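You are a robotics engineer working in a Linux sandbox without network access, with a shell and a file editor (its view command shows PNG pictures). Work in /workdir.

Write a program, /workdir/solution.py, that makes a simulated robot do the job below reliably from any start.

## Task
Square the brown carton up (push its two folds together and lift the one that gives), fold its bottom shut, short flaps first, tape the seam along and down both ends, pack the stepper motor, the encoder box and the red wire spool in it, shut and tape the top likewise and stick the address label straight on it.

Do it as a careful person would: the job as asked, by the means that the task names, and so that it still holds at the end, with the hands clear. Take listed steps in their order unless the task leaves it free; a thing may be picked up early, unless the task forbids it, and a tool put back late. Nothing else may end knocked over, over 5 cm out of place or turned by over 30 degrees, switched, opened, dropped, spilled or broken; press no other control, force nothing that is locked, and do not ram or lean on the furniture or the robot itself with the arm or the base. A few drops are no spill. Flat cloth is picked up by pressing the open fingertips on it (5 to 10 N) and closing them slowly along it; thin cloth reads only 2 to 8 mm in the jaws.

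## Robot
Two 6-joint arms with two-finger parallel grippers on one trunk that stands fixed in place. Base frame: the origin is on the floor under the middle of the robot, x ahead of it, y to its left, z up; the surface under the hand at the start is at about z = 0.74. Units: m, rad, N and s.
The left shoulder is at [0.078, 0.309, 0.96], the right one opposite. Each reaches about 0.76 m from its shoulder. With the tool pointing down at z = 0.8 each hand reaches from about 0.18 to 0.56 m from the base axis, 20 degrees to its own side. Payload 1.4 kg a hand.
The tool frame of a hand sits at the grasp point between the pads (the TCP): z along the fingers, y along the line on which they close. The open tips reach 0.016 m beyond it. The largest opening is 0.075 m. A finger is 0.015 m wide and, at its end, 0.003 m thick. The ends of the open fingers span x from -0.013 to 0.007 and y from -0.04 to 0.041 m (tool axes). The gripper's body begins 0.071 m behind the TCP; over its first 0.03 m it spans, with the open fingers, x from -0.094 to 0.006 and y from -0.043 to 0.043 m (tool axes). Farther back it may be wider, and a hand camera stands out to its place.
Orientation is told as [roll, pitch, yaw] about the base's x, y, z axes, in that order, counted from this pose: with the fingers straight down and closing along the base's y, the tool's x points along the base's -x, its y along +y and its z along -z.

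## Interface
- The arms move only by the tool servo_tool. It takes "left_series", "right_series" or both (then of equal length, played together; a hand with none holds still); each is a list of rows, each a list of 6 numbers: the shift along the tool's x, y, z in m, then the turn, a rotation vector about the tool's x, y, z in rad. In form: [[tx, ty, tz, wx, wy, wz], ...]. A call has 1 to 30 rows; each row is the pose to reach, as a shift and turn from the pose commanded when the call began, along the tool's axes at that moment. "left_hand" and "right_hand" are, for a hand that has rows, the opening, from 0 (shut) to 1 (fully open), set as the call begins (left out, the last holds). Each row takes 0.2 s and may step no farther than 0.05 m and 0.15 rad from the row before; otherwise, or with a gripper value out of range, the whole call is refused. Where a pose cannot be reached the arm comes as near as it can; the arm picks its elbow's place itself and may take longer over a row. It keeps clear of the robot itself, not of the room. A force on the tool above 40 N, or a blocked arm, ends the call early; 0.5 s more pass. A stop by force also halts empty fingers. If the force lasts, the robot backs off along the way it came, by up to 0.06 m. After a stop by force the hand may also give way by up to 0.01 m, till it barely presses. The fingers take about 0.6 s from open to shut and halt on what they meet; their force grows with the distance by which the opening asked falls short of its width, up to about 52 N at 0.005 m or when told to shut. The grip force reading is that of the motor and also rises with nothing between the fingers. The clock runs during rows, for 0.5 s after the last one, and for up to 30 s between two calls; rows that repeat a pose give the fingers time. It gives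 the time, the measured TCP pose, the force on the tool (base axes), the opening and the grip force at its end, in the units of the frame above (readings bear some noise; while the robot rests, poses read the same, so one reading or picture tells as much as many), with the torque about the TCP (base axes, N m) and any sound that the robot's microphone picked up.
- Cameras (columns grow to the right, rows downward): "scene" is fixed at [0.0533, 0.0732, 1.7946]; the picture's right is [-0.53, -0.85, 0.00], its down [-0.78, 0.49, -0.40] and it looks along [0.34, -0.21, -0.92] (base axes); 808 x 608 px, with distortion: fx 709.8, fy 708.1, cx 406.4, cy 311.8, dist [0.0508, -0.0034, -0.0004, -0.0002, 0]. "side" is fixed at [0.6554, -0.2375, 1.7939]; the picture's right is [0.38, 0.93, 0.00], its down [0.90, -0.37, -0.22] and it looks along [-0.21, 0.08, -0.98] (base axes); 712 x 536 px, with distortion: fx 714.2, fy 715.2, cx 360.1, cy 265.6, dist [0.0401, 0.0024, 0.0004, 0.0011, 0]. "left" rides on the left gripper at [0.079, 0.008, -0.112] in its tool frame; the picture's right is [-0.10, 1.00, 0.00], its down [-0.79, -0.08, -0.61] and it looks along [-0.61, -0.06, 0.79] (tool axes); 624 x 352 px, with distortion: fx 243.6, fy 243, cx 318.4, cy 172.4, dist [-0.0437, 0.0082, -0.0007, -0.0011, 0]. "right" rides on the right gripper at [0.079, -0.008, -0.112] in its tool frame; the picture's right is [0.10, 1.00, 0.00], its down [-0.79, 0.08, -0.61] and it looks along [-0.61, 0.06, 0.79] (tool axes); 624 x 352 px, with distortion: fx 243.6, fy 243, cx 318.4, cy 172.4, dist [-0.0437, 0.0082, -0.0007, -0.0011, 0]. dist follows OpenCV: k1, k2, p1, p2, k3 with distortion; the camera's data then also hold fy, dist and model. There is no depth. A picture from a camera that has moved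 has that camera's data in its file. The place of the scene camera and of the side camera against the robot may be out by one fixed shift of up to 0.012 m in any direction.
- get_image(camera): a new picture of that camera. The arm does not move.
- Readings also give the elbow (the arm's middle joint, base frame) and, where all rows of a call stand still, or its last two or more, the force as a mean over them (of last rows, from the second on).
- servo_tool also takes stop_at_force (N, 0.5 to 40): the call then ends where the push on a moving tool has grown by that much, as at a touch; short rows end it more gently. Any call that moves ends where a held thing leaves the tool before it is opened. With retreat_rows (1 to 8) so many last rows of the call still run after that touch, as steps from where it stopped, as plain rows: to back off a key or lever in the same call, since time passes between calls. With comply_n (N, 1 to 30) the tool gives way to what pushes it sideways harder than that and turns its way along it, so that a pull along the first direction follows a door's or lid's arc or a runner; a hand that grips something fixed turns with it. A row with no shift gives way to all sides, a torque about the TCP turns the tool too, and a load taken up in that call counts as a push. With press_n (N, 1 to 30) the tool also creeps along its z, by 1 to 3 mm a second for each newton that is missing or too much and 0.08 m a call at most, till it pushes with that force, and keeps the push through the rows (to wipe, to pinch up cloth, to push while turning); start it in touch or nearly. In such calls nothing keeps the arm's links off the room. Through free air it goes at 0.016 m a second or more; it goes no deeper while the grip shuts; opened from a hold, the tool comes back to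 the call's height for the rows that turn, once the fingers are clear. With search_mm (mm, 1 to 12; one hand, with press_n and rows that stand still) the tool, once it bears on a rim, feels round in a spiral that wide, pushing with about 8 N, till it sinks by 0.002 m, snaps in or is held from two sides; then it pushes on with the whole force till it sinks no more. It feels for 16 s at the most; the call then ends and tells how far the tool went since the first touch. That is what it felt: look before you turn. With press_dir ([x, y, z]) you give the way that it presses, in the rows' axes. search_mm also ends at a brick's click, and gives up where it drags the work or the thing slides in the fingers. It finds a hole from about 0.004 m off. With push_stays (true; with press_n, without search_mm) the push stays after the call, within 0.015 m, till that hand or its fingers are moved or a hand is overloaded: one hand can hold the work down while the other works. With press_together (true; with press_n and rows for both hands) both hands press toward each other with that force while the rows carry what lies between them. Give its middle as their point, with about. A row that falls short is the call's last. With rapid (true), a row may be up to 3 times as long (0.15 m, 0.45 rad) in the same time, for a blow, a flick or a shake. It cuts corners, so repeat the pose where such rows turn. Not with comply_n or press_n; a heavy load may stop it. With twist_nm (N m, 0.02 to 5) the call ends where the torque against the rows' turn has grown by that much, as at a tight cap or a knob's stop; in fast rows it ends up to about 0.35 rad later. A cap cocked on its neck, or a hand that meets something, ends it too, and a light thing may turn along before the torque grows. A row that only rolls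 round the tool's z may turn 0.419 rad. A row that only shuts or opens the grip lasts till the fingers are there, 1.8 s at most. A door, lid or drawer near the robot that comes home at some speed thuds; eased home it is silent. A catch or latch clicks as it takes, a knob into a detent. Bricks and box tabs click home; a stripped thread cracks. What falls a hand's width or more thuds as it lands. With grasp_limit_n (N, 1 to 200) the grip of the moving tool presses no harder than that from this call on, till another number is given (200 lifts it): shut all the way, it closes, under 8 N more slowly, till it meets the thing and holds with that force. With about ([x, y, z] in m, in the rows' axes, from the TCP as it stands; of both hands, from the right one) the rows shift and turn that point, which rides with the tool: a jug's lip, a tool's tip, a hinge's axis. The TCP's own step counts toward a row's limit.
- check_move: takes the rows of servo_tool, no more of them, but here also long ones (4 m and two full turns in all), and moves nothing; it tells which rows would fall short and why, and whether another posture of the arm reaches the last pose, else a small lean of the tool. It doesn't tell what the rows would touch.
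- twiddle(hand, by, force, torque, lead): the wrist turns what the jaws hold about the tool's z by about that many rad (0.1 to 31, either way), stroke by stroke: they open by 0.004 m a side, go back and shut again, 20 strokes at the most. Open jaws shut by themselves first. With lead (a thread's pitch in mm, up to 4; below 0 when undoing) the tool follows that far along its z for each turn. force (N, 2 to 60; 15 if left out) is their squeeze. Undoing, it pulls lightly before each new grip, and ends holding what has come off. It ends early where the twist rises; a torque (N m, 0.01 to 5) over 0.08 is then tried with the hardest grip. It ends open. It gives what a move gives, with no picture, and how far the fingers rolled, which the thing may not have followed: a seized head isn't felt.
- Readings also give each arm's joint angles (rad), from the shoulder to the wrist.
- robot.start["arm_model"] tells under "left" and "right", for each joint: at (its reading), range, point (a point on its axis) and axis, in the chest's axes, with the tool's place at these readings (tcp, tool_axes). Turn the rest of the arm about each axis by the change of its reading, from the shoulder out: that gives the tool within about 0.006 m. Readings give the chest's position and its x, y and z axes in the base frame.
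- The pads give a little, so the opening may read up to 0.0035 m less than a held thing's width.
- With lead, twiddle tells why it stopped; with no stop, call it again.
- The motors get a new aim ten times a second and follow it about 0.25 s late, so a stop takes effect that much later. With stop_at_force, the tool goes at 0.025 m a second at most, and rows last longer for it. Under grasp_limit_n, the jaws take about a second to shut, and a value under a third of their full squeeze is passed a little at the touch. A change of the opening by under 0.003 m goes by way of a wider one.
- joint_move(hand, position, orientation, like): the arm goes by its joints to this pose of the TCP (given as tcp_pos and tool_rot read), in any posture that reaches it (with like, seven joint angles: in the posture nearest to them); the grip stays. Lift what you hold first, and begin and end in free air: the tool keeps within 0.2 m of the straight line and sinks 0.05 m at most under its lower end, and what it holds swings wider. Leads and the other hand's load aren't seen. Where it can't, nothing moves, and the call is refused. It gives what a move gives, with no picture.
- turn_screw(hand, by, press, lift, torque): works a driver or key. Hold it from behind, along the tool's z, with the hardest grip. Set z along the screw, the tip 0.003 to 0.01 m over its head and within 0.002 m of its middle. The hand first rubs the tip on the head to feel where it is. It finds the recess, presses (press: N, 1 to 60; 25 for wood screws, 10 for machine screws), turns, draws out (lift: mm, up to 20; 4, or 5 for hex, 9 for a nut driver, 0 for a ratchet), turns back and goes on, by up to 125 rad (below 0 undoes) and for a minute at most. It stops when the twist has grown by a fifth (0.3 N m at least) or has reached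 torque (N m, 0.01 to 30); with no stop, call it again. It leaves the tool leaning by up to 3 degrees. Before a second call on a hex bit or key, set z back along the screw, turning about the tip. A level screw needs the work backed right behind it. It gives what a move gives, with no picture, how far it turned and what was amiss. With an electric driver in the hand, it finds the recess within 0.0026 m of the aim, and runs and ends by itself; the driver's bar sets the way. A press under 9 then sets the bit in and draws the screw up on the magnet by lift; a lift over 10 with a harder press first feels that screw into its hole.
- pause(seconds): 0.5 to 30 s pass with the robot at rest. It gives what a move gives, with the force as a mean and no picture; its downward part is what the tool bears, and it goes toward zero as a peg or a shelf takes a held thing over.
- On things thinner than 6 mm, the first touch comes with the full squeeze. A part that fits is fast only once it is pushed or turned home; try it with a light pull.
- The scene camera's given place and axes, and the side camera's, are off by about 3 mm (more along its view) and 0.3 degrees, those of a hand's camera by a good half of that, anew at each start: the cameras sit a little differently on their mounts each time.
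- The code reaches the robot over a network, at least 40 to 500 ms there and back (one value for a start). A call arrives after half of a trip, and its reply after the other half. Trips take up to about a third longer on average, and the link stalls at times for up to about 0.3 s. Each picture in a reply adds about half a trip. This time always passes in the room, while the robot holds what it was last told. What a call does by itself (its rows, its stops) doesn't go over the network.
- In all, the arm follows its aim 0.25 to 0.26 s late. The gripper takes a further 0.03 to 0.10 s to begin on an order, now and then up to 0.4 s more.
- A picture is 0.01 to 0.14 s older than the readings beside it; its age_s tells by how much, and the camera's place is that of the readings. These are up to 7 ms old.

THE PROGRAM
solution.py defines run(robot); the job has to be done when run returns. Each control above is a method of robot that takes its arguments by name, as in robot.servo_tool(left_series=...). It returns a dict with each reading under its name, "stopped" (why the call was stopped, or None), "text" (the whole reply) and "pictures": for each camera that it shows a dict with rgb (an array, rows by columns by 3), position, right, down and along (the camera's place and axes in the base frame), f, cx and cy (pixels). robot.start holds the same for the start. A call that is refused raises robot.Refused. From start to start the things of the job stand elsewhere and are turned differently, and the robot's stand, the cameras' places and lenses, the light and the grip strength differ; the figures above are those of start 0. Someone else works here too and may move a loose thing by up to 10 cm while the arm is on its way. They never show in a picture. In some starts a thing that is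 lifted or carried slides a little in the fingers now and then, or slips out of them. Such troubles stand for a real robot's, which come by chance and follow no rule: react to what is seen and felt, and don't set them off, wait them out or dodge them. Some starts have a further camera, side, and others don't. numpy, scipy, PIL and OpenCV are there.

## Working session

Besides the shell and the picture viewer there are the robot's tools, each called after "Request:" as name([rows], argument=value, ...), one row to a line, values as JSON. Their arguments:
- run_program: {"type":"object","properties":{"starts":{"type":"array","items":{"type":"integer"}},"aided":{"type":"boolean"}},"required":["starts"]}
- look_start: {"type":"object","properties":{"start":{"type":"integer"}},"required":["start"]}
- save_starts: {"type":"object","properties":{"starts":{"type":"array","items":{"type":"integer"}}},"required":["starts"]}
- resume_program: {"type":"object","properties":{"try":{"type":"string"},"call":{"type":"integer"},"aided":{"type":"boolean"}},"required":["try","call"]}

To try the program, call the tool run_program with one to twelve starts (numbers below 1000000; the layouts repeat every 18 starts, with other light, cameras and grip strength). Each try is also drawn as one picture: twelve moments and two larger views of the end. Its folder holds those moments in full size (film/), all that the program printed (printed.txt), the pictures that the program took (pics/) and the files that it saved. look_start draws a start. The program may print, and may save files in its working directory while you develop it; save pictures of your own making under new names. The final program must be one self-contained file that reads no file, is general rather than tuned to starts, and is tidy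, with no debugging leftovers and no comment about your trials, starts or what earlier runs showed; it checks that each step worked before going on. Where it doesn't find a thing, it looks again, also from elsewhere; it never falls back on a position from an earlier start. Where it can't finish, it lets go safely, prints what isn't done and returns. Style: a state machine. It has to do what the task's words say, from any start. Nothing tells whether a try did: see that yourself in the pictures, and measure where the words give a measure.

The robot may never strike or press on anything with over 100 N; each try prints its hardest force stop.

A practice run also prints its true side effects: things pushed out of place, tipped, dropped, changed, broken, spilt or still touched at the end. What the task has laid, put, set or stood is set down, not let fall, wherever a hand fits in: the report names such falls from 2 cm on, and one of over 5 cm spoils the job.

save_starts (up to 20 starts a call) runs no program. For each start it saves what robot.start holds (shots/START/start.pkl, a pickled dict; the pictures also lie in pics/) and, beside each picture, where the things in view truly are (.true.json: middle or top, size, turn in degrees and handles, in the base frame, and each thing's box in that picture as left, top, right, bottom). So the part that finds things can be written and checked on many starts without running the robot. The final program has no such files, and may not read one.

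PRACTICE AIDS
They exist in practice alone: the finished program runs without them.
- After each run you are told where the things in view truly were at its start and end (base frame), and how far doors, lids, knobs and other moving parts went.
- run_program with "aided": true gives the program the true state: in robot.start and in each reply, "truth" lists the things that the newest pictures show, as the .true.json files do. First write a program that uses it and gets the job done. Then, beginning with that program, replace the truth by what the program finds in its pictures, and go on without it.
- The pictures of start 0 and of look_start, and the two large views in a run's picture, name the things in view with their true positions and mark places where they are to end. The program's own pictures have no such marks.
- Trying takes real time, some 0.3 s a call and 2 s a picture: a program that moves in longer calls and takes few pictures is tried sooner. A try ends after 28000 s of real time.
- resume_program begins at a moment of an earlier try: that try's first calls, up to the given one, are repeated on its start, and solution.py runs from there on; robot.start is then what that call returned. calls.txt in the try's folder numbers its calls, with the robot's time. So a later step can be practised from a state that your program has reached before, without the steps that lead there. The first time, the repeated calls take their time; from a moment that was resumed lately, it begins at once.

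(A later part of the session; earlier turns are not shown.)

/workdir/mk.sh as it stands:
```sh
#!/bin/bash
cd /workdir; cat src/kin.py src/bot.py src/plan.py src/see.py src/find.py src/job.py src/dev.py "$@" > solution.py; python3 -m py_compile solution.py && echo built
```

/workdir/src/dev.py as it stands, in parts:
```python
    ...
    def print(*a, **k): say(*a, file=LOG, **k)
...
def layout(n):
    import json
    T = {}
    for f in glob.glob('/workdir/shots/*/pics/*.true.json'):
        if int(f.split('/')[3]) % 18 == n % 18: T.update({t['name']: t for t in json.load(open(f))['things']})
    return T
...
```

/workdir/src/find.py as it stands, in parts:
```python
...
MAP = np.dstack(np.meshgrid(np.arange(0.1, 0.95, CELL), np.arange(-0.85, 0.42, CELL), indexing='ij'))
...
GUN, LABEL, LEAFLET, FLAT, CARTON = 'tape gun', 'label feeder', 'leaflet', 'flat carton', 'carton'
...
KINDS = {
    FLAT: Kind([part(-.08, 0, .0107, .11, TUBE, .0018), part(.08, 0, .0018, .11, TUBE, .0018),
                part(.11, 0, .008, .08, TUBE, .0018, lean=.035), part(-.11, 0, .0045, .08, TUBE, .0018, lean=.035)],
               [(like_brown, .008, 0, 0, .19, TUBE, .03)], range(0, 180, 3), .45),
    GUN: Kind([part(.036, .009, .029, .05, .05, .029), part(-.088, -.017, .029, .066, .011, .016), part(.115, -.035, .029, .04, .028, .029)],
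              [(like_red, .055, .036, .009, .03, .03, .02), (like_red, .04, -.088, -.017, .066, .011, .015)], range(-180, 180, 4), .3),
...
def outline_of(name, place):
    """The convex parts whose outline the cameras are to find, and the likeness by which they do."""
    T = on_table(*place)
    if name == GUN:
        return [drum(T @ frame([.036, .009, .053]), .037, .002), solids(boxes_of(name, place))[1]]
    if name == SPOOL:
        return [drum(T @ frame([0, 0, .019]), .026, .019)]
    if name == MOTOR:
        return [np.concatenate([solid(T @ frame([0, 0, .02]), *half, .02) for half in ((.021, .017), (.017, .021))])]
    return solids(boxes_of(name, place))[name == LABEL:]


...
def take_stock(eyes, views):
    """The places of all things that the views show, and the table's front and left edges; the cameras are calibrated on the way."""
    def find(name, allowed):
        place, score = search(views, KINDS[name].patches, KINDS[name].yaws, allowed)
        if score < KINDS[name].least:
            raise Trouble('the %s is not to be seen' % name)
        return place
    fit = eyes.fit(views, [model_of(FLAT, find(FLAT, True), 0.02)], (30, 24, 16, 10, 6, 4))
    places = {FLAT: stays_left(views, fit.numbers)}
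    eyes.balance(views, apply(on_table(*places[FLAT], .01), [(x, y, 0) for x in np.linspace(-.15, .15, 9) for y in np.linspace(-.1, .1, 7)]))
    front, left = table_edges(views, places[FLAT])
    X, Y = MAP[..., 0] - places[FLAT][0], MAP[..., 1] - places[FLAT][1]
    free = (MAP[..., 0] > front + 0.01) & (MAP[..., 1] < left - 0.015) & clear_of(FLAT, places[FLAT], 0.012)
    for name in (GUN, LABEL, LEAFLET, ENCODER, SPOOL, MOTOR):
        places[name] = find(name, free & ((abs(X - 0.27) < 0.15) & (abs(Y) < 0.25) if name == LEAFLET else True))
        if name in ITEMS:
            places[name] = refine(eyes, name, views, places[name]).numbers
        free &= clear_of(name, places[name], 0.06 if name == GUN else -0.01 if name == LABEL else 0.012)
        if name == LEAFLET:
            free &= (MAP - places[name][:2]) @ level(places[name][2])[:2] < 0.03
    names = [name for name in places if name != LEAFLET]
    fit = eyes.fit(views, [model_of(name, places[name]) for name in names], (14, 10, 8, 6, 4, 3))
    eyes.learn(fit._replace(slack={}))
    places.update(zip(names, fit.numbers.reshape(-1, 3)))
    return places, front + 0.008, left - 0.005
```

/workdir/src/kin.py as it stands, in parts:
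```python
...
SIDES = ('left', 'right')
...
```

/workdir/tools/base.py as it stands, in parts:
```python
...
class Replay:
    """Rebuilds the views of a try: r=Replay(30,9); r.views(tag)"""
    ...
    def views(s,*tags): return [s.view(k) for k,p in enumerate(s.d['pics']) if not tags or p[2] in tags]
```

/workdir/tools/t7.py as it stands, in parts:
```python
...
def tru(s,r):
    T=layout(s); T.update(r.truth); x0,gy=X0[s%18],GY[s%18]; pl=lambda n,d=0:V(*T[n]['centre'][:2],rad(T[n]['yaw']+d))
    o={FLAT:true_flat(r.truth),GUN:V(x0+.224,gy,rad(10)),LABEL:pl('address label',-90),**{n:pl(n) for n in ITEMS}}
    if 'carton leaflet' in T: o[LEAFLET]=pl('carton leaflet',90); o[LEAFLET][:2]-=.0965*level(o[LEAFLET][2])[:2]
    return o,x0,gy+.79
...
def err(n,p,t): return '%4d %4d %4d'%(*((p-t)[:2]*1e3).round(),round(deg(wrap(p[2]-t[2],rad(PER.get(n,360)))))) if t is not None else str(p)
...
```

```bash
cd /workdir && cat exp/lib.py; for f in e3 e4 e7; do echo "#### $f"; cat exp/$f.py; done
```

```text
import itertools
def box_path(T0, T1, n=8, extra=0.012):
    out = []
    for t in np.linspace(0, 1, n + 1):
        T = between(T0, T1, t)
        low = lambda M: M[2, 3] - np.abs(M[2, :3]) @ V(0.1135, 0.0835, 0.1255)
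        if 0 < t < 1:
            T[2, 3] += (1 - t) * low(T0) + t * low(T1) - low(T) + extra
        out.append(T)
    return out
def side_grasp(b, side, path, mindown=0.3):
    T0 = path[0]; x = T0[:3, 0] * np.sign(T0[1, 0]) * (1 if side == 'left' else -1)
    f = unit(np.cross(x, EZ)) * (1 if side == 'left' else -1)
    best = None; P = np.array(path)
    for be, ph, ro in itertools.product((15, 25, 35, 45), range(-20, 161, 15), (0, 180)):
        d = f * math.cos(rad(ph)) - EZ * math.sin(rad(ph))
        z = -x * math.cos(rad(be)) + d * math.sin(rad(be))
        if -z[2] < mindown: continue
        R = axes_zy(z, np.cross(x, d)) @ Rz(rad(ro))
        if R[:, 0] @ x < 0 or be <= 45:
            G = inv(T0) @ tip_at(T0[:3, 3] + x * 0.1135, R)
            m = b.arm[side].solve(P @ G)[1].min() - (0.2 if R[:, 0] @ x > 0 and be > 45 else 0)
            if best is None or m > best[0]: best = (m, G, be, ph, ro)
    print(side, 'grasp margin %.0f' % deg(best[0]), best[2:])
    return best[1], T0[:3, :3].T @ x
def carry(b, T0, T1, squeeze=0.018, opening=0.05, pics=True):
    path = box_path(T0, T1)
    G = {s: side_grasp(b, s, path) for s in SIDES}
    at = lambda s, T, d: T @ shifted(G[s][0], G[s][1] * d)
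    b.swing({s: [shifted(at(s, T0, 0.03), 0, 0, 0.1), at(s, T0, 0.03)] for s in SIDES}, grips={s: opening for s in SIDES}); show(b, 'pre')
    b.move({s: at(s, T0, -squeeze) for s in SIDES}, 0.05); show(b, 'squeezed')
    if pics: b.look('scene')
    b.move({s: [at(s, T, -squeeze) for T in path[1:5]] for s in SIDES}, 0.1); show(b, 'half')
    if pics: b.look('scene')
    b.move({s: [at(s, T, -squeeze) for T in path[5:]] for s in SIDES}, 0.1); show(b, 'down')
    if pics: b.look('scene')
    b.move({s: at(s, T1, 0.04) for s in SIDES}, 0.05); show(b, 'released')
    return G
def flap_tip(C, inward, half, a, rho=0.055, off=0.005):
    """C: centre of the rim (world), inward: unit vector"""
    return C - inward * half + rho * (inward * math.sin(a) + EZ * math.cos(a)) + off * (-inward * math.cos(a) + EZ * math.sin(a))
LONG, SHORT, FLAP, WALL = 0.11, 0.08, 0.08, 0.091
def flap_frame(S, k, a):
    """k: 0 left end, 1 far side, 2 right end, 3 near side (S: x to the left end, z up). x: outward normal, z: along the flap"""
    return S @ frame(R=Rz(-k * math.pi / 2)) @ frame([SHORT if k % 2 else LONG, 0, 0], Ry(-a))
def stand_boxes(S, angles):
    h = S[2, 3] - 0.74; out = [box(frame([0.5, -0.2, 0.69]), 1, 1, 0.05)]
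    for k, a in enumerate(angles):
        w = LONG if k % 2 else SHORT
        out += [box(flap_frame(S, k, 0) @ frame([.002, 0, -h / 2]), .002, w, h / 2), box(flap_frame(S, k, a) @ frame([.002, 0, FLAP / 2]), .002, w, FLAP / 2)]
    return out
def half_space(S, side, gapw=0.012):
    return box(S @ frame([(-0.5 + gapw) * (1 if side == 'left' else -1), 0, 0]), 0.5, 1, 1)
def over_edge(F, along, Rs, reach=0.022):
    """Poses whose closed fingers bear on the outside of the flap F near its free edge."""
    z = Rs[:, :, 2] @ F[:3, :3]
    flat = np.maximum(np.hypot(z[:, 0], z[:, 2]), 0.5)
    dip = np.arctan2(-z[:, 2], z[:, 0]) % (2 * math.pi)
    ok = (dip > rad(40)) & (dip < rad(235))
    d = np.minimum(dip, math.pi / 2)
    tips = np.stack([0.007 * np.sin(d) + reach * np.cos(d), along + 0 * d, FLAP + 0.007 * np.cos(d) - reach * np.sin(d)], -1)
    return with_tip_at(apply(F, tips[ok]), Rs[ok])
def fold_stroke(arm, S, side, k, along, angles, others, extra=None, both=True):
    st = []
    for a in angles:
        fl = list(others); fl[k] = rad(max(a, 0))
        if both: fl[(k + 2) % 4] = fl[k]
        F = flap_frame(S, k, fl[k])
        if a < 0: F = F @ frame([0.03, 0, 0.01])
        st.append((over_edge(F, along, ANY_WAY), stand_boxes(S, fl) + ([half_space(S, side)] if extra is None else extra(a))))
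    return best_chain(arm, st, 0)
def describe(T):
    z = T[:3, 2]; y = heading(z); t = math.acos(-z[2]); r = rotvec(tilted(y, t).T @ T[:3, :3])[2]
    return '(%d %d %d)' % (deg(y), deg(t), deg(r))
def stand(b, h):
    T = true_box(b); x = unit(T[:3, 0] * [1, 1, 0]); x = x * np.sign(x[1])
    return frame([T[0, 3], T[1, 3], h], Rz(heading(x)))
def settle(b, goals, n=2):
    for _ in range(n):
        b.move({s: shifted(b.aim[s], T[:3, 3] - b.pose(s)[:3, 3]) for s, T in goals.items()}, 0.1)
def rim_pose(S, side, y, t, yawoff, roll, g, d=0.027, dz=0.0, dx=0.0):
    """finger edge lying over the end rim; for the left hand it is the far (inner) finger"""
    sg = 1 if side == 'left' else -1
    R = S[:3, :3] @ tilted(math.pi * (sg > 0) + yawoff, t, roll)
    c = V(0.007, g / 2, 0.016 - d)
    return frame(apply(S, [sg * (0.113 + dx), y, dz]) - R @ c, R)
def claw(S, side, psi, g, t=62, yawoff=0, y=0.035, d=0.025, dz=0.0, dx=0.0):
    sg = 1 if side == 'left' else -1
    R = S[:3, :3] @ tilted(math.pi * (sg > 0) - sg * rad(yawoff), rad(t), -sg * rad(psi))
    c = V(0.007, sg * (g / 2 + 0.005), 0.016 - d)
    return frame(apply(S, [sg * (0.113 + dx), y, dz]) - R @ c, R), c
def stroke(arm, S, k, along, angles, others, extra, ways=None):
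    st = []
    for i, a in enumerate([angles[0]] + list(angles)):
        fl = list(others); fl[k] = rad(a)
        F = flap_frame(S, k, fl[k])
        if i == 0: F = F @ frame([0.03, 0, 0.005])
        st.append((over_edge(F, along, ANY_WAY if ways is None else ways), stand_boxes(S, fl) + extra))
    P, m = best_chain(arm, st, 0); print('stroke', k, '%.2f' % m, ''.join(describe(T) for T in P))
    return P
ROLLER = V(0.141, -0.0495, 0)
def gun_grasp(alpha, gx=-0.05, gz=-0.006):
    a = rad(alpha)
    return frame([gx, -0.017, gz], axes_zy(V(math.sin(a), 0, -math.cos(a)), -EY))
def gun_at(S, x, z, phi, y=0.0):
    c, s = math.cos(rad(phi)), math.sin(rad(phi))
    R = np.column_stack([(-c, 0, -s), (-s, 0, c), (0, 1, 0)])
    return S @ frame(V(x, y, z) - R @ ROLLER, R)
TAPE_WAY = [(-.15, -.05, 80), (-.126, -.05, 80), (-.126, .012, 80), (-.1, .016, 75), (0, .016, 65), (.1, .016, 45), (.126, .012, 40), (.126, -.05, 40), (.126, -.05, 75)]
def tp(b, *keys):
    for k, v in b.robot.fresh.items():
        if any(w in k for w in keys): print('   ', {a: c for a, c in v.items() if a != 'box'})
def ltip(b, S, x, y, z, f=0, psi=0, t=48, off=15):
    T = tip_at(apply(S, [x, y, z]), S[:3, :3] @ tilted(math.pi + rad(off), rad(t), -rad(psi)))
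    T = b.arm['left'].loaded(T, V(0, 0, -f)); check(b, 'left', [T], 'tip'); return T
def gun_aim(b, S, H, x, z, phi, fx=0, fz=0, y=0.0):
    T = b.arm['right'].loaded(gun_at(S, x, z, phi, y) @ H, np.array([V(0, 0, 4.2), S[:3, :3] @ V(fx, 0, fz)]), apply(inv(H), [V(.01, 0, 0), ROLLER]))
    check(b, 'right', [T], 'gun'); return T
def gshow(b, S, H, tag):
    G = inv(S) @ b.pose('right') @ inv(H); g = b.robot.fresh.get('red tape gun')
    print('#%d %s roller %s phi %.0f lean %.0f F%s%s | %s' % (b.robot.n, tag, apply(G, ROLLER), deg(math.atan2(-G[2, 0], -G[0, 0])), deg(G[2, 2]), np.round(S[:3, :3].T @ b.force('right')).astype(int),
          ' err %s' % np.round(1e3 * (apply(inv(S), g['centre']) - G[:3, 3])).astype(int) if g else '', cs(b)))
#### e3
def main(b):
    print(os.getcwd(), os.path.exists('/workdir/mk.sh'))
    RL = tilt(rad(-90), rad(55), rad(-90)); RR = tilt(rad(90), rad(5), rad(90))
    L = tip([0.45, 0.012, 0.74], RL); Rr = tip([0.45, -0.395, 0.74], RR)
    b.go(left=[sh(L,0,0,0.1), sh(L,0,0,0.02),sh(L,0,0,-0.004)], right=[sh(Rr,0,0,0.12), sh(Rr,0,0,0.02),sh(Rr,0,0,-0.004)], grips={'left':0,'right':0}); b.show('above')
    for y in (0.02,0.04,0.06,0.08,0.10,0.12):
        r=b.go(left=sh(L,0,-y*0.35,-0.004), right=sh(Rr,0,y,0.0+0.1*y),dp=0.01); b.show('y%.3f'%y); print(cs(r))
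        if tr(r)['right wall']['now']>10: break
    b.pic('scene')
#### e4
FROM=(4,8)
def main(b):
    RL = tilt(rad(-90), rad(55), rad(-90)); RR = tilt(rad(90), rad(25), rad(90))
    L = tip([0.45, 0.012, 0.74], RL)
    def arc(a,lead=0.0,r=0.16):
        return tip([0.455,-0.215-r*math.cos(rad(a))+lead,0.743+r*math.sin(rad(a))-0.025*math.sin(rad(min(a,90)))],tilt(rad(90),rad(25),rad(90)))
    r=b.go(left=sh(L,0,-0.02,-0.002),right=[arc(15,0.07),arc(30,0.03),arc(45,0.01),arc(60,0.005)],dp=0.015); b.show('60');print(cs(r))
    for a in (75,90,100,110):
        r=b.go(left=sh(L,0,-0.005,-0.002),right=arc(a),dp=0.015); b.show('%d'%a);print(cs(r))
    b.pic('scene')
    r=b.go(right=[arc(90),arc(70),arc(50),arc(30),sh(arc(30),0,-0.04,0.05)],dp=0.03); print(cs(r))
    for k in (1,3,10): r=b.robot.pause(seconds=k); print(cs(r))
    b.pic('scene')
#### e7
FROM=(5,16)
def main(b):
    RL = tilt(rad(-90), rad(55), rad(-90))
    L = tip([0.45, 0.012, 0.74], RL)
    G=0.03
    def hand(p,t):
        return tip(p,tilt(rad(90),rad(t),rad(90)))
    def arc(a,dy,dz,t):
        return hand([0.45,-0.211-0.16*math.cos(rad(a))+dy,0.743+0.16*math.sin(rad(a))+dz],t)
    b.go(right=[arc(43,-0.04,0.03,45),arc(43,-0.03,0.0,55)],grips={'right':G/0.075})
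    r=b.go(right=[arc(43,0.012,0,55),arc(60,0.015,-0.005,50),arc(80,0.015,-0.012,45),arc(100,0.015,-0.02,35)],dp=0.015); b.show('100',['right']); print(cs(r))
    b.pic('scene')
    r=b.go(left=[sh(L,-0.03,0.02,0.02),sh(L,-0.1,0.1,0.2)]); print(cs(r))
    for amax in (130,150,168):
        for a in np.arange(110,amax+1,20 if amax<160 else 19.3):
            r=b.go(right=arc(a,0.012,-0.025,20 if a<125 else 5),dp=0.015); print(a,b.last['right_force'],cs(r))
        if amax==150: b.pic('scene')
        r=b.go(right=[arc(a,0.01,-0.02,20) for a in np.arange(amax-10,95,-10)],dp=0.015); print('back',b.last['right_force'],cs(r))
    r=b.go(right=[arc(90,0.005,-0.01,35),arc(70,-0.005,0,35),arc(60,-0.03,0.05,35)],dp=0.015); print('released',cs(r))
    r=b.robot.pause(seconds=3); print(cs(r))
    b.pic('scene')
```

```bash
cd /workdir && for f in e17 e19 e25 e26 l1 l2; do echo "#### $f"; cat exp/$f.py; done
```

```text
#### e17
FROM=(11,65)
def main(b):
    S = stand(b, 0.911)
    def at(s, psi, g, f=0, **k):
        T, c = claw(S, s, psi, g, yawoff=-8, **k); T = b.arm[s].loaded(T, V(0, 0, -f), c); check(b, s, [T], 'claw')
        return T
    R = lambda psi, g, f=0, **k: at('right', psi, g, f, **{'y': 0.03, **k})
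    L = lambda f=0, **k: at('left', 0, 0, f, y=-0.035, **k)
    def tip(x, y, z, f=0, psi=0, t=45):
        T = tip_at(apply(S, [x, y, z]), S[:3, :3] @ tilted(math.pi + rad(8), rad(t), -rad(psi)))
        T = b.arm['left'].loaded(T, V(0, 0, -f)); check(b, 'left', [T], 'tip'); return T
    b.swing({'right': [shifted(b.aim['right'], 0, -0.04, 0), R(15, .075, dz=.03, dx=.05)], 'left': [shifted(b.aim['left'], 0, 0.04, 0), L(dz=.03, dx=.05)]}, grips={'right': .075, 'left': 0})
    b.move({'right': [R(15, .075, dz=.02), R(15, .075), R(15, .075, 12)], 'left': [L(dz=.02), L(), L(12)]}, 0.08, rest=1); show(b, 'pinned')
    for psi, g, y in ((45, .075, .03), (70, .065, .025), (85, .05, .02), (90, .04, .02)):
        b.move({'right': R(psi, g, 12, y=y)}, 0.1, grips={'right': g}, rest=1); show(b, 'claw %d' % psi, ['right'])
    b.look('scene')
    b.move({'left': [L(), L(dz=.07, dx=.01), tip(.06, .02, .07), tip(.02, .025, .05)]}, 0.15); show(b, 'left over', ['left'])
    b.move({'left': [tip(.02, .025, .028), tip(.02, .025, .028, 5)]}, 0.1, rest=1); show(b, 'left on', ['left'])
    b.move({'right': R(90, .065, 0, y=.02, dz=.004)}, 0.1, grips={'right': .065}, rest=1); show(b, 'open', ['right'])
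    b.move({'right': R(90, .065, 0, y=.02, dz=.004, dx=.08)}, 0.1); show(b, 'out', ['right']); b.look('scene')
    b.move({'left': [tip(.02, .025, .006, 5), tip(.02, .025, .006, 13)]}, 0.1, rest=1); show(b, 'flat', ['left'])
    S = stand(b, 0.911)
    PR = stroke(b.arm['right'], S, 1, -0.045, (0, 20, 40, 60, 80, 90), [1.57, 0, 1.57, 1.57], [body(b.arm['left'], b.pose('left'), 0)])
    b.swing({'right': [shifted(b.aim['right'], 0, 0, 0.1), shifted(PR[0], 0, -0.03, 0.05), PR[0]]}, grips={'right': 0}); b.look('scene')
    b.move({'right': PR[1:4]}, 0.08, rest=1); show(b, 'far40', ['right'])
    b.move({'right': PR[4:] + [b.arm['right'].loaded(PR[-1], V(0, 0, -10))]}, 0.08, rest=1); show(b, 'far flat'); b.look('scene')
    b.move({'left': [tip(.02, .025, .006), tip(.03, .03, .09)]}, 0.15, rest=1); show(b, 'left up', [])
    b.move({'right': PR[::-1][:4] + [shifted(PR[3], 0, -0.03, 0.05)]}, 0.15, rest=1); show(b, 'free', [])
    b.look('scene'); S = stand(b, 0.911)
    b.move({'left': tip(.04, 0, .08)}, grips={'left': .075}, rest=1)
    for f in (0, 6, 10, 14):
        b.move({'left': tip(.04, 0, .03 if f == 0 else .015, f)}, 0.1, rest=1); show(b, 'both', ['left'])
    b.look('scene')
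#### e19
FROM=(18,78)
def main(b):
    S = stand(b, 0.911)
    def tip(x, y, z, f=0, psi=0, t=48):
        T = tip_at(apply(S, [x, y, z]), S[:3, :3] @ tilted(math.pi + rad(15), rad(t), -rad(psi)))
        T = b.arm['left'].loaded(T, V(0, 0, -f)); check(b, 'left', [T], 'tip'); return T
    an = (0, 20, 40, 60, 80, 90)
    PR = stroke(b.arm['right'], S, 1, -0.045, an, [1.57, 0, 1.57, 1.57], [body(b.arm['left'], b.pose('left'), 0)], orientations(range(-10, 31, 10), (55, 60), (-20, 0, 20)))
    LR = [b.arm['right'].loaded(T, (T[:3, 0] if a < 70 else -EZ) * f, (0, 0, -0.005)) for T, a, f in zip(PR[1:], an, (7, 7, 6, 6, 7, 10))]
    b.swing({'right': [shifted(b.aim['right'], 0, 0, 0.1), shifted(PR[1], 0, -0.04, 0.05), shifted(PR[1], 0, 0, 0.03), PR[1]]}, grips={'right': 0})
    for T, a in zip(LR, an):
        b.move({'right': T}, 0.1); show(b, 'far %d' % a, ['right'])
    b.look('scene'); S = stand(b, 0.911)
    b.move({'left': [tip(.02, .025, .006), tip(.03, .02, .03)]}, 0.15); show(b, 'left up', ['left'])
    b.move({'left': tip(.03, 0, .03)}, 0.1, grips={'left': .075}, rest=2); show(b, 'left open', ['left'])
    b.move({'left': [tip(.03, 0, .012), tip(.03, 0, .008, 10)]}, 0.1, rest=1); b.move({'left': tip(.03, 0, .008, 13)}, 0.1, grips={'left': .04}, rest=2); show(b, 'both', ['left'])
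    b.move({'right': [PR[-1], shifted(PR[-1], 0, -0.02, 0.04), shifted(PR[-1], -0.03, -0.15, 0.06)]}, 0.15, rest=1); show(b, 'free', ['left'])
    b.look('scene'); b.look('left')
    b.move({'left': [tip(.03, 0, .01), tip(.04, 0, .08)]}, 0.1, rest=1); show(b, 'released', ['left'])
    b.look('left')
    b.grip({'left': .075})
    for f, g in ((0, .075), (8, .075), (11, .055), (13, .04)):
        b.move({'left': tip(.03, 0, .035 if f == 0 else .012, f)}, 0.1, grips={'left': g}, rest=1); show(b, 'both', ['left'])
    b.look('scene')
#### e25
FROM=(22,113)
def main(b):
    S = stand(b, 0.911); H = gun_grasp(0)
    L = lambda *a: ltip(b, S, *a)
    off = V(0, -.007, 0); bias = V(0, 0, 0)
    def where(): return apply(inv(S) @ b.pose('right') @ inv(H), ROLLER) - off
    def go(tag, pts, free='y', speed=0.05, rest=0):
        P = [gun_aim(b, S, H, x + off[0] + bias[0], z + off[2] + bias[2], ph, fx, fz, y=off[1] + bias[1]) for x, z, ph, fx, fz in pts]
        b.move({'right': P}, speed, rest=rest); gshow(b, S, H, tag)
        e = V(pts[-1][0], 0, pts[-1][1]) - where()
        for i, a in enumerate('xyz'):
            bias[i] = np.clip(bias[i] + 0.5 * e[i], -.025, .025) if a in free else 0
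        return where()
    b.move({'left': L(.01, 0, .008, 15)}, 0.1)
    go('wall', [(-.12, -.055, 86, 0, 0), (-.12, -.055, 86, 5, 0)], rest=2)
    off[0] = where()[0] + .1255
    go('up', [(-.1255, -.035, 86, 5, 0)], 'yz'); p = go('up', [(-.1255, -.012, 86, 5, 0)], 'yz')
    for z in np.arange(-.004, .03, .005):
        p = go('edge', [(-.1255, z, 86, 4, 0)], 'yz' if z < 0 else 'y')
        if p[0] > -.11: break
    p = go('top', [(max(p[0], -.095), .0155, 84, 1, -3), (-.08, .0155, 82, 0, -6)], 'y')
    p = go('top', [(-.06, .0155, 80, 0, -10)], 'xy'); off[2] = p[2] - .0155
    b.move({'left': [L(.01, 0, .01), L(.03, 0, .03), L(.13, 0, .03), shifted(L(.13, 0, .03), -0.02, 0.2, 0.03)]}, 0.15); 
    b.swing({'left': tip_at(V(.42, .36, .93), tilted(rad(-50), rad(45)))})
    for x, ph in ((-.02, 75), (.02, 66), (.06, 55), (.09, 46)):
        go('along', [(x, .0155, ph, 0, -9)], 'xy')
    go('edge', [(.103, .0155, 42, 0, -5)], 'y')
    go('edge', [(.113, .0155, 40, 0, -3)], 'y')
    for x, z in ((.119, .008), (.119, -.002), (.116, -.012), (.112, -.022), (.108, -.032), (.104, -.042), (.1, -.052)):
        go('down', [(x, z, 38, 0, -1)], 'yz' if z < 0 else 'y', 0.03)
    b.look('left')
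    for ph in (50, 60, 70, 80):
        go('cut', [(.1, -.052, ph, 0, 0)], 'yz', 0.08)
        if 'snap' in b.now['text']: break
    go('away', [(.17, -.04, ph, 0, 0), (.17, .08, 80, 0, 0), (-.1, .08, 80, 0, 0), (-.2, .06, 80, 0, 0)], '', 0.15)
    b.look('left'); b.look('scene')
#### e26
FROM=(20,94)
def gun_boxes(G): return [box(G@frame([.036,.009,0]),.05,.05,.029),box(G@frame([-.088,-.017,0]),.066,.011,.016),box(G@frame([.11,-.03,0]),.043,.032,.029)]
def main(b):
    T0 = true_box(b); S = stand(b, 0.911)
    T1 = frame([.45, -.19, T0[2, 3]], Rz(rad(121) - heading(S[:3, 0])) @ T0[:3, :3])
    b.move({'left': ltip(b, S, .2, 0, .08)}, 0.15)
    path = [between(T0, T1, t) for t in np.linspace(0, 1, 5)]
    G = {s: side_grasp(b, s, path) for s in SIDES}
    at = lambda s, T, d: T @ shifted(G[s][0], G[s][1] * d)
    b.swing({s: [shifted(at(s, T0, 0.04), 0, 0, 0.1), at(s, T0, 0.03)] for s in SIDES}, grips={s: .06 for s in SIDES}); show(b, 'pre')
    b.move({s: [at(s, T, -.015) for T in path] for s in SIDES}, 0.08); show(b, 'turned')
    b.move({s: [at(s, T1, 0.04), shifted(at(s, T1, 0.05), 0, 0, .14)] for s in SIDES}, 0.1); show(b, 'released')
    S = stand(b, 0.911)
    G = frame([.494, -.511, .769], Rz(rad(10))); H = gun_grasp(20, -.06)
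    T = G @ H; T = frame(T[:3, 3], Rz(rad(24)) @ T[:3, :3])
    b.swing({'right': [shifted(T, 0, 0, 0.16), shifted(T, 0, 0, 0.07)]}, grips={'right': .075})
    b.move({'right': T}, 0.08, rest=1); show(b, 'down', ['right'], False)
    b.grip({'right': .04}); b.grip({'right': .03}); b.grip({'right': 0}, 5); show(b, 'gripped', ['right'], False); tp(b, 'gun')
    b.move({'right': shifted(T, 0, 0, 0.1)}, 0.06)
    L = lambda *a: ltip(b, S, *a, off=0)
    b.swing({'right': [gun_aim(b, S, H, -.22, .0, 86), gun_aim(b, S, H, -.17, -.055, 86)]}, 0.15); gshow(b, S, H, 'ready')
    b.swing({'left': L(.01, 0, .08)}, grips={'left': .075})
    b.move({'left': [L(.01, 0, .035), L(.01, 0, .012, 8)]}, 0.1); b.move({'left': L(.01, 0, .008, 14)}, 0.1, grips={'left': .045}, rest=1); show(b, 'held', ['left'])
    S = stand(b, 0.911); b.look('scene'); b.look('left')
    off = V(0, -.007, 0); bias = V(0, 0, 0)
    def where(): return apply(inv(S) @ b.pose('right') @ inv(H), ROLLER) - off
    def go(tag, pts, free='y', speed=0.05, rest=0):
        P = [gun_aim(b, S, H, x + off[0] + bias[0], z + off[2] + bias[2], ph, fx, fz, y=off[1] + bias[1]) for x, z, ph, fx, fz in pts]
        b.move({'right': P}, speed, rest=rest); gshow(b, S, H, tag)
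        e = V(pts[-1][0], 0, pts[-1][1]) - where()
        for i, a in enumerate('xyz'):
            bias[i] = np.clip(bias[i] + 0.5 * e[i], -.025, .025) if a in free else 0
        return where()
    go('wall', [(-.12, -.055, 86, 0, 0), (-.12, -.055, 86, 5, 0)], rest=2)
    off[0] = where()[0] + .1255
    go('up', [(-.1255, -.035, 86, 5, 0)], 'yz'); p = go('up', [(-.1255, -.012, 86, 5, 0)], 'yz')
    for z in np.arange(-.004, .03, .005):
        p = go('edge', [(-.1255, z, 86, 4 if z < 0 else 3, 0)], 'yz' if z < 0 else 'y')
        if p[0] > -.11: break
    p = go('top', [(max(p[0], -.095), .0155, 84, 1, -3), (-.08, .0155, 82, 0, -6)], 'y')
    p = go('top', [(-.07, .0155, 80, 0, -10)], 'xy'); off[2] = p[2] - .0155
    WAY = [(-.06, .016, 80), (.02, .016, 66), (.1, .016, 44), (.1255, 0, 42), (.1255, -.05, 42), (.135, -.05, 70)]
    obs = sum([gun_boxes(gun_at(S, *w)) + [body(b.arm['right'], gun_at(S, *w) @ H, .022)] for w in WAY], []) + stand_boxes(S, [1.57] * 4)
    poses = with_tip_at(apply(S, [.06, -.058, .0045]), orientations(range(-150, -40, 10), range(30, 71, 10), range(-120, 121, 15)))
    q, m = rate(b.arm['left'], poses, 0, obs); m = m - 0.02 * ((q - b.angles('left')) ** 2).sum(1); P = poses[m.argmax()]; print('hold', m.max(), describe(P))
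    b.move({'left': [L(.01, 0, .01), L(.05, -.02, .03)]}, 0.15, grips={'left': .045})
    b.swing({'left': shifted(P, 0, 0, .02)}, grips={'left': 0})
    b.move({'left': [P, b.arm['left'].loaded(P, V(0, 0, -14))]}, 0.1); show(b, 'hold', ['left']); b.look('scene')
    for x, ph in ((-.02, 75), (.02, 66), (.06, 55), (.09, 46)):
        go('along', [(x, .0155, ph, 0, -9)], 'xy')
    go('edge', [(.103, .0155, 42, 0, -5)], 'y')
    go('edge', [(.115, .0155, 40, 0, -4)], 'y')
    for x, z, fx, fz in ((.122, .01, -1, -3), (.1255, 0, -2, -2), (.1255, -.015, -3, -1), (.1255, -.03, -3, -1), (.1255, -.045, -3, -1), (.1255, -.055, -3, -1)):
        go('down', [(x, z, 40, fx, fz)], 'yz' if z < 0 else 'y', 0.04)
    for ph in (52, 62, 72, 82):
        go('cut', [(.1255, -.052, ph, -3, 0)], 'yz', 0.08)
        if 'snap' in b.now['text']: break
    b.look('scene')
    go('away', [(.17, -.045, 50, 0, 0), (.17, .08, 60, 0, 0), (-.1, .08, 80, 0, 0), (-.2, .06, 80, 0, 0)], '', 0.15)
    b.move({'left': [P, shifted(P, 0, 0, .04)]}); b.swing({'left': L(.22, 0, .0)})
    b.look('left'); b.look('scene')
#### l1
def run(robot): harness(robot, Job, main)
def main(j):
    b = j.bot; true_world(j); L = j.label
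    F = on_table(*true_flat(b.robot.truth)); j.things['carton'] = [box(F, .19, .125, .013)]; j.F = F
    Rs = np.array([tilted(heading(-L[:3, 0]) + rad(a), rad(t), rad(r)) for t in (75, 70, 65) for a in (0, -15, 15, -30, 30) for r in (90, -90)])
    P = frame(apply(L, [.046, 0, 0]), Rs); q, m = j.limb('left', .03).rate(P, j.obstacles(but=['feeder'])); T = P[m.argmax()]; print(m.round(1), describe(T))
    j.T = T
    j.travel('left', shifted(T, .05 * L[:3, 0]), .03); j.eyes.shoot('left')
    b.move({'left': T}, .06, rest=1); b.settle({'left': T}); show(b, 'at', ['left'], False); j.eyes.shoot('left'); tp(b, 'label')
    b.grip({'left': 0}, 5); show(b, 'shut', ['left'], False); j.eyes.shoot('left'); tp(b, 'label'); j.mark('pinched')
    b.move({'left': shifted(T, .01 * L[:3, 0] + .02 * EZ)}, .04, rest=1); show(b, 'up', ['left'], False); j.eyes.shoot('left'); tp(b, 'label')
    b.move({'left': shifted(T, .03 * L[:3, 0] + .08 * EZ)}, .06, rest=1); show(b, 'off', ['left'], False); j.eyes.shoot('left'); j.eyes.shoot('scene'); tp(b, 'label')
    j.mark('lifted')
#### l2
FROM = (31, 12)
def run(robot): harness(robot, Job, main)
def main(j):
    b = j.bot; F = j.F; top = .7515
    yaw = heading(-F[:3, 0]); R = tilted(yaw, rad(58), rad(90)); p = apply(F, [.04, 0, 0])
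    at = lambda z, x=0: frame(p + z * EZ + x * F[:3, 0] + (top - TABLE) * EZ, R)
    print(b.arm['left'].solve(at(.01)))
    j.travel('left', at(.1), speed=.15)
    E = tilted(rad(10), rad(60)); j.travel('right', j.eyes.vantage('right', apply(F, [0, 0, .03]), tilted(rad(35), rad(60)), .2), OPEN); 
    def see(tag): show(b, tag, ['left'], False); j.eyes.shoot('right'); tp(b, 'address')
    see('high')
    for z in (.05, .03, .014):
        b.move({'left': at(z)}, .04, rest=1); see('z %.3f' % z)
    j.mark('laid')
    b.move({'left': at(.03, .02)}, .04, rest=1); see('pull')
    j.mark('pulled')
    b.move({'left': at(.014)}, .04, rest=1); b.grip({'left': .012}); see('opened')
    b.move({'left': at(.014, .04)}, .04, rest=1); see('back')
    b.move({'left': at(.08, .06)}, .06, rest=1); see('up')
```

View /workdir/start0/pics/000_side.png

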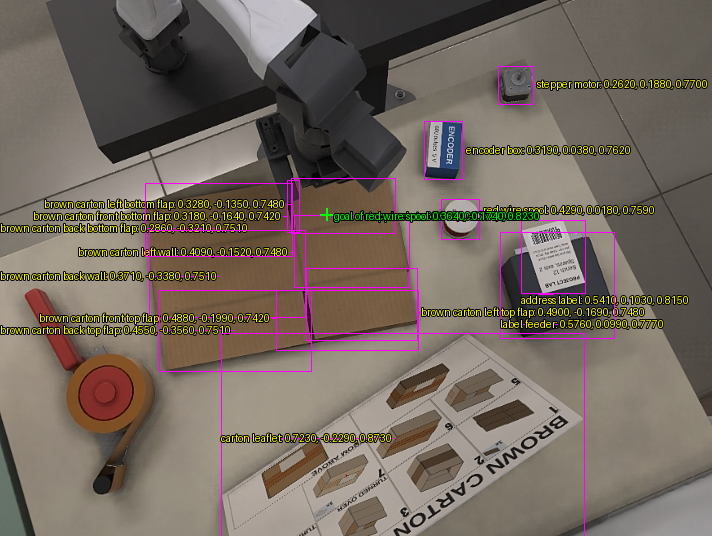

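```bash
cd /workdir && python3 - <<'E'
import re
s=open('src/find.py').read()
s=s.replace("""        if name == LEAFLET:
            free &=""","""        if name == GUN:
            free &= (MAP[..., 1] > places[name][1]) & (MAP[..., 0] < front + 0.6)
        if name == LEAFLET:
            free &=""")
open('src/find.py','w').write(s)
E
cat > tools/t8.py <<'E'
exec(open('/workdir/tools/t7.py').read().split("if __name__")[0])
_s=search
def search(*a):
    r=_s(*a); print('   ',r[0],'%.2f'%r[1],end=''); return r
for k in KINDS: KINDS[k]=KINDS[k]._replace(least=0)
for a in sys.argv[2:]:
    tr,s=map(int,a.split(':')); r=Replay(tr,s); e=r.eyes; vs=[v for v in r.views('survey','fixed') if v.camera in SIDES or sys.argv[1]=='f']; T,x0,y1=tru(s,r); t0=time.time()
    P,fr,le=take_stock(e,vs); print()
    print('%2d'%s,'|'.join('%s%s'%(n[:3],err(n,p,T.get(n))) for n,p in P.items()),'edges %d %d'%((fr-x0)*1e3,(le-y1)*1e3),'%.0fs'%(time.time()-t0))
E
(python3 tools/t8.py h 33:0 33:6 33:10 33:17 > /tmp/h.txt &  python3 tools/t8.py f 33:0 33:6 33:10 33:17 > /tmp/f.txt; wait); cat /tmp/h.txt /tmp/f.txt
```

```text
    [ 0.39  -0.265  1.414] 0.75    [ 0.435 -0.56   0.14 ] 0.56    [0.53  0.11  3.054] 0.66    [ 0.615 -0.245  0.209] 0.17    [0.31  0.05  2.618] 0.45    [ 0.42  -0.005  0.   ] 0.20    [0.24  0.175 0.   ] 0.57
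 0 fla -12   -2    0|tap -12   -6    0|lab -12    1    0|lea -13    2    1|enc -11    1   -1|red -11    0    0|ste -11    0    1 edges -1 1 14s
    [ 0.44  -0.225  1.466] 0.67    [ 0.48  -0.565  0.07 ] 0.64    [0.635 0.09  3.142] 0.56    [ 0.7   -0.305  0.052] 0.17    [0.535 0.04  2.443] 0.33    [0.605 0.    0.785] 0.16    [0.33  0.145 0.   ] 0.40
 6 fla  -2   -1   -1|tap  -9   -3   -1|lab   6   -1   -1|lea  -7  -29   -1|enc   5   -3   -2|red   4    0    0|ste   7    5   -2 edges -1 -3 19s
    [ 0.435 -0.195  1.571] 0.85    [ 0.5   -0.51   0.209] 0.68    [0.58  0.15  3.142] 0.66    [ 0.74 -0.19  0.  ] 0.19    [0.305 0.225 1.222] 0.43    [0.5  0.16 0.  ] 0.18    [0.61 0.   0.  ] 0.55
10 fla   3    1    1|tap   8    0    1|lab  -2    5    1|lea   8    0    0|enc  -4   -1    0|red  -2    3    0|ste   1    6    0 edges 3 1 19s
    [ 0.4   -0.365  1.466] 0.70    [ 0.455 -0.66   0.209] 0.53    [0.57  0.02  2.967] 0.66    [ 0.665 -0.445  0.   ] 0.13    [ 0.38  -0.01   2.967] 0.49    [ 0.33  -0.095  0.   ] 0.20    [ 0.465 -0.04   0.   ] 0.46
17 fla   1   -2    1|tap   8   -8    4|lab  -5    2    1|lea  10   -5    6|enc  -2   -1    0|red  -2   -2    0|ste  -2   -2   -2 edges 8 1 18s
    [ 0.39  -0.26   1.414] 0.80    [ 0.44 -0.56  0.14] 0.58    [0.535 0.105 3.054] 0.68    [ 0.62  -0.245  0.209] 0.17    [0.315 0.045 2.618] 0.44    [0.425 0.015 0.   ] 0.21    [0.255 0.185 0.   ] 0.53
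 0 fla  -7    2    0|tap  -7    4    0|lab  -8    4    0|lea  -8    2    1|enc  -8    5    2|red  -7    3    0|ste  -8    3    1 edges 3 1 19s
    [ 0.45  -0.23   1.414] 0.70    [ 0.49  -0.555  0.14 ] 0.67    [0.625 0.095 3.142] 0.62    [ 0.705 -0.29   0.105] 0.17    [0.54  0.05  0.524] 0.36    [0.6   0.    0.785] 0.11    [0.33 0.14 0.  ] 0.33
 6 fla   1    3    0|tap   1    1    0|lab   2    4    0|lea  -2  -14    2|enc   2    1   -2|red   1    5    0|ste   4    4   -1 edges 3 1 22s
    [ 0.445 -0.19   1.571] 0.81    [ 0.5  -0.51  0.14] 0.67    [0.575 0.15  3.142] 0.69    [ 0.74  -0.185  0.   ] 0.19    [0.305 0.22  1.222] 0.42    [0.5  0.16 0.  ] 0.17    [0.615 0.    0.524] 0.60
10 fla   5    2    1|tap   7    2    0|lab   1    3    0|lea   8    5    0|enc   1    2   -1|red   1    2    0|ste   4    2    3 edges 8 1 22s
    [ 0.425 -0.355  1.571] 0.71    [ 0.45  -0.655  0.209] 0.51    [0.565 0.025 2.967] 0.71    [ 0.66  -0.435 -0.052] 0.13    [ 0.38  -0.02   2.967] 0.44    [ 0.33 -0.1   0.  ] 0.20    [ 0.465 -0.035  0.   ] 0.53
17 fla  -2   -3    0|tap   2   -5    1|lab  -5   -1    0|lea   5    5    3|enc  -3   -1   -1|red  -4    0    0|ste  -3   -2   -7 edges 8 1 17s
```

```bash
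cd /workdir && cat exp/e11.py; sed -n 1,30p exp/e10.py; grep -n "left_hand\|stopped" runs/033_start0/calls.txt | head -3; head -c 600 runs/033_start0/calls.txt; tail -3 runs/033_start0/log.txt; python3 - <<'E'
exec(open('/workdir/tools/base.py').read())
T=layout(0)
for k in ('stepper motor','encoder box','red wire spool','red tape gun','label feeder','address label','brown carton'):
    if k in T: print({a:v for a,v in T[k].items() if a!='box'})
E
```

```text
FROM=(11,65)
def main(b):
    S = stand(b, 0.911)
    an = (-30, 0, 20, 40, 60, 80, 95)
    P = {}
    for s, k in (('left', 3), ('right', 1)):
        P[s], m = fold_stroke(b.arm[s], S, s, k, -0.04, an, [1.25] * 4); print(s, m, ''.join(describe(T) for T in P[s]))
    b.swing({s: [shifted(b.aim[s], 0, 0, 0.04), shifted(P[s][0], -0.02, 0, 0.04), P[s][0]] for s in SIDES}); show(b, 'pre')
    for i in range(1, 7):
        b.move({s: P[s][i] for s in SIDES}, 0.1, rest=1); show(b, 'a%d' % an[i])
        if i in (2, 4): b.look('scene')
    b.move({s: shifted(P[s][-1], 0, 0, -0.02) for s in SIDES}, 0.1, rest=1); show(b, 'press')
    b.look('scene')
    b.move({s: P[s][::-1][:5] + [shifted(P[s][2], 0, 0, 0.03)] for s in SIDES}, 0.15, rest=1); show(b, 'free')
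    b.look('scene'); b.look('side')
FROM=(10,46)
def main(b):
    b.aim = {s: b.pose(s) for s in SIDES}
    T = true_box(b); print(T); C = V(T[0,3], T[1,3], 0.911); x = unit(T[:3,0]*[1,1,0])
    inw = {'left': -x, 'right': x}
    b.move({s: [shifted(b.aim[s], -inw[s]*0.04), shifted(b.aim[s], -inw[s]*0.04+EZ*0.08)] for s in SIDES}, grips={s:0 for s in SIDES})
    def P(s, a):
        t = np.interp(a, [0, 90, 135], [60, 42, 25])
        yaw = heading(inw[s]) + (0.3 if s == 'left' else -0.3)
        return tip_at(flap_tip(C, inw[s], 0.11, rad(a)), tilted(yaw, rad(t)))
    for s in SIDES:
        check(b, s, [P(s, a) for a in range(-30, 160, 20)])
        t=b.now['t']; b.jump(s, P(s, -30)); print('jump', b.now['t']-t)
    show(b, 'pre')
    a0 = -30
    for amax in (90, 120, 140, 160):
        b.move({s: [P(s, a) for a in np.linspace(a0, amax, 7)[1:]] for s in SIDES}, 0.12, rest=2); show(b, 'at %d' % amax)
        if amax in (90,160): b.look('side'); b.look('left')
        a0 = amax - 80
        b.move({s: [P(s, a) for a in np.linspace(amax, a0, 5)[1:]] for s in SIDES}, 0.12, rest=2); print('back', cs(b))
    b.move({s: [P(s, 40), shifted(P(s, 0),0,0,0.03)] for s in SIDES}, 0.12, rest=2); print('free', cs(b))
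    b.robot.pause(seconds=10); print('10s', cs(b))
    b.look('side'); b.look('scene')
1 1.8 s servo_tool
2 6.2 s servo_tool
3 6.3 s get_image
4 8.2 s servo_tool
5 8.3 s get_image
6 11.6 s servo_tool
7 11.7 s get_image
8 17.3 s servo_tool
9 17.4 s get_image
10 21.9 s servo_tool
11 22.0 s get_image
12 22.3 s get_image
13 26.2 s servo_tool
14 26.3 s get_image
15 30.9 s servo_tool
16 30.9 s get_image
17 35.0 s servo_tool
18 35.1 s get_image
19 36.9 s servo_tool
20 36.9 s get_image
21 39.9 s servo_tool
22 40.0 s get_image
23 42.2 s servo_tool
24 42.2 s get_image
25 44.1 s servo_tool
26 44.2 s get_image
27 46.0 s servo_tool
28 46.1 s get_image
29 52.8 s servo_tool
30 52.9 s get_image== #39 t=74 end
real 100 s, sim 74
{'name': 'stepper motor', 'centre': [0.262, 0.188, 0.77], 'size': [0.042, 0.042, 0.06], 'yaw': -16.0, 'tilt': 0, 'foot_top_z': [0.74, 0.8]}
{'name': 'encoder box', 'centre': [0.319, 0.038, 0.762], 'size': [0.075, 0.048, 0.045], 'yaw': -28.0, 'tilt': 0, 'foot_top_z': [0.74, 0.785]}
{'name': 'red wire spool', 'centre': [0.429, 0.018, 0.759], 'size': [0.052, 0.052, 0.038], 'yaw': 152.0, 'tilt': 0, 'foot_top_z': [0.74, 0.778]}
{'name': 'red tape gun', 'centre': [0.444, -0.561, 0.769], 'size': [0.307, 0.125, 0.058], 'yaw': 10.0, 'tilt': 0, 'foot_top_z': [0.74, 0.798], 'handles': [[0.355, -0.594, 0.769]]}
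{'name': 'label feeder', 'centre': [0.576, 0.099, 0.777], 'size': [0.12, 0.118, 0.075], 'yaw': -97.0, 'tilt': 0, 'foot_top_z': [0.74, 0.815]}
{'name': 'address label', 'centre': [0.541, 0.103, 0.815], 'size': [0.062, 0.095, 0.0], 'yaw': -97.0, 'tilt': 0, 'foot_top_z': [0.814, 0.816]}
{'name': 'brown carton', 'centre': [0.403, -0.182, 0.742], 'size': [0.22, 0.091, 0.004], 'yaw': -102.0, 'tilt': 0, 'foot_top_z': [0.74, 0.743]}
```

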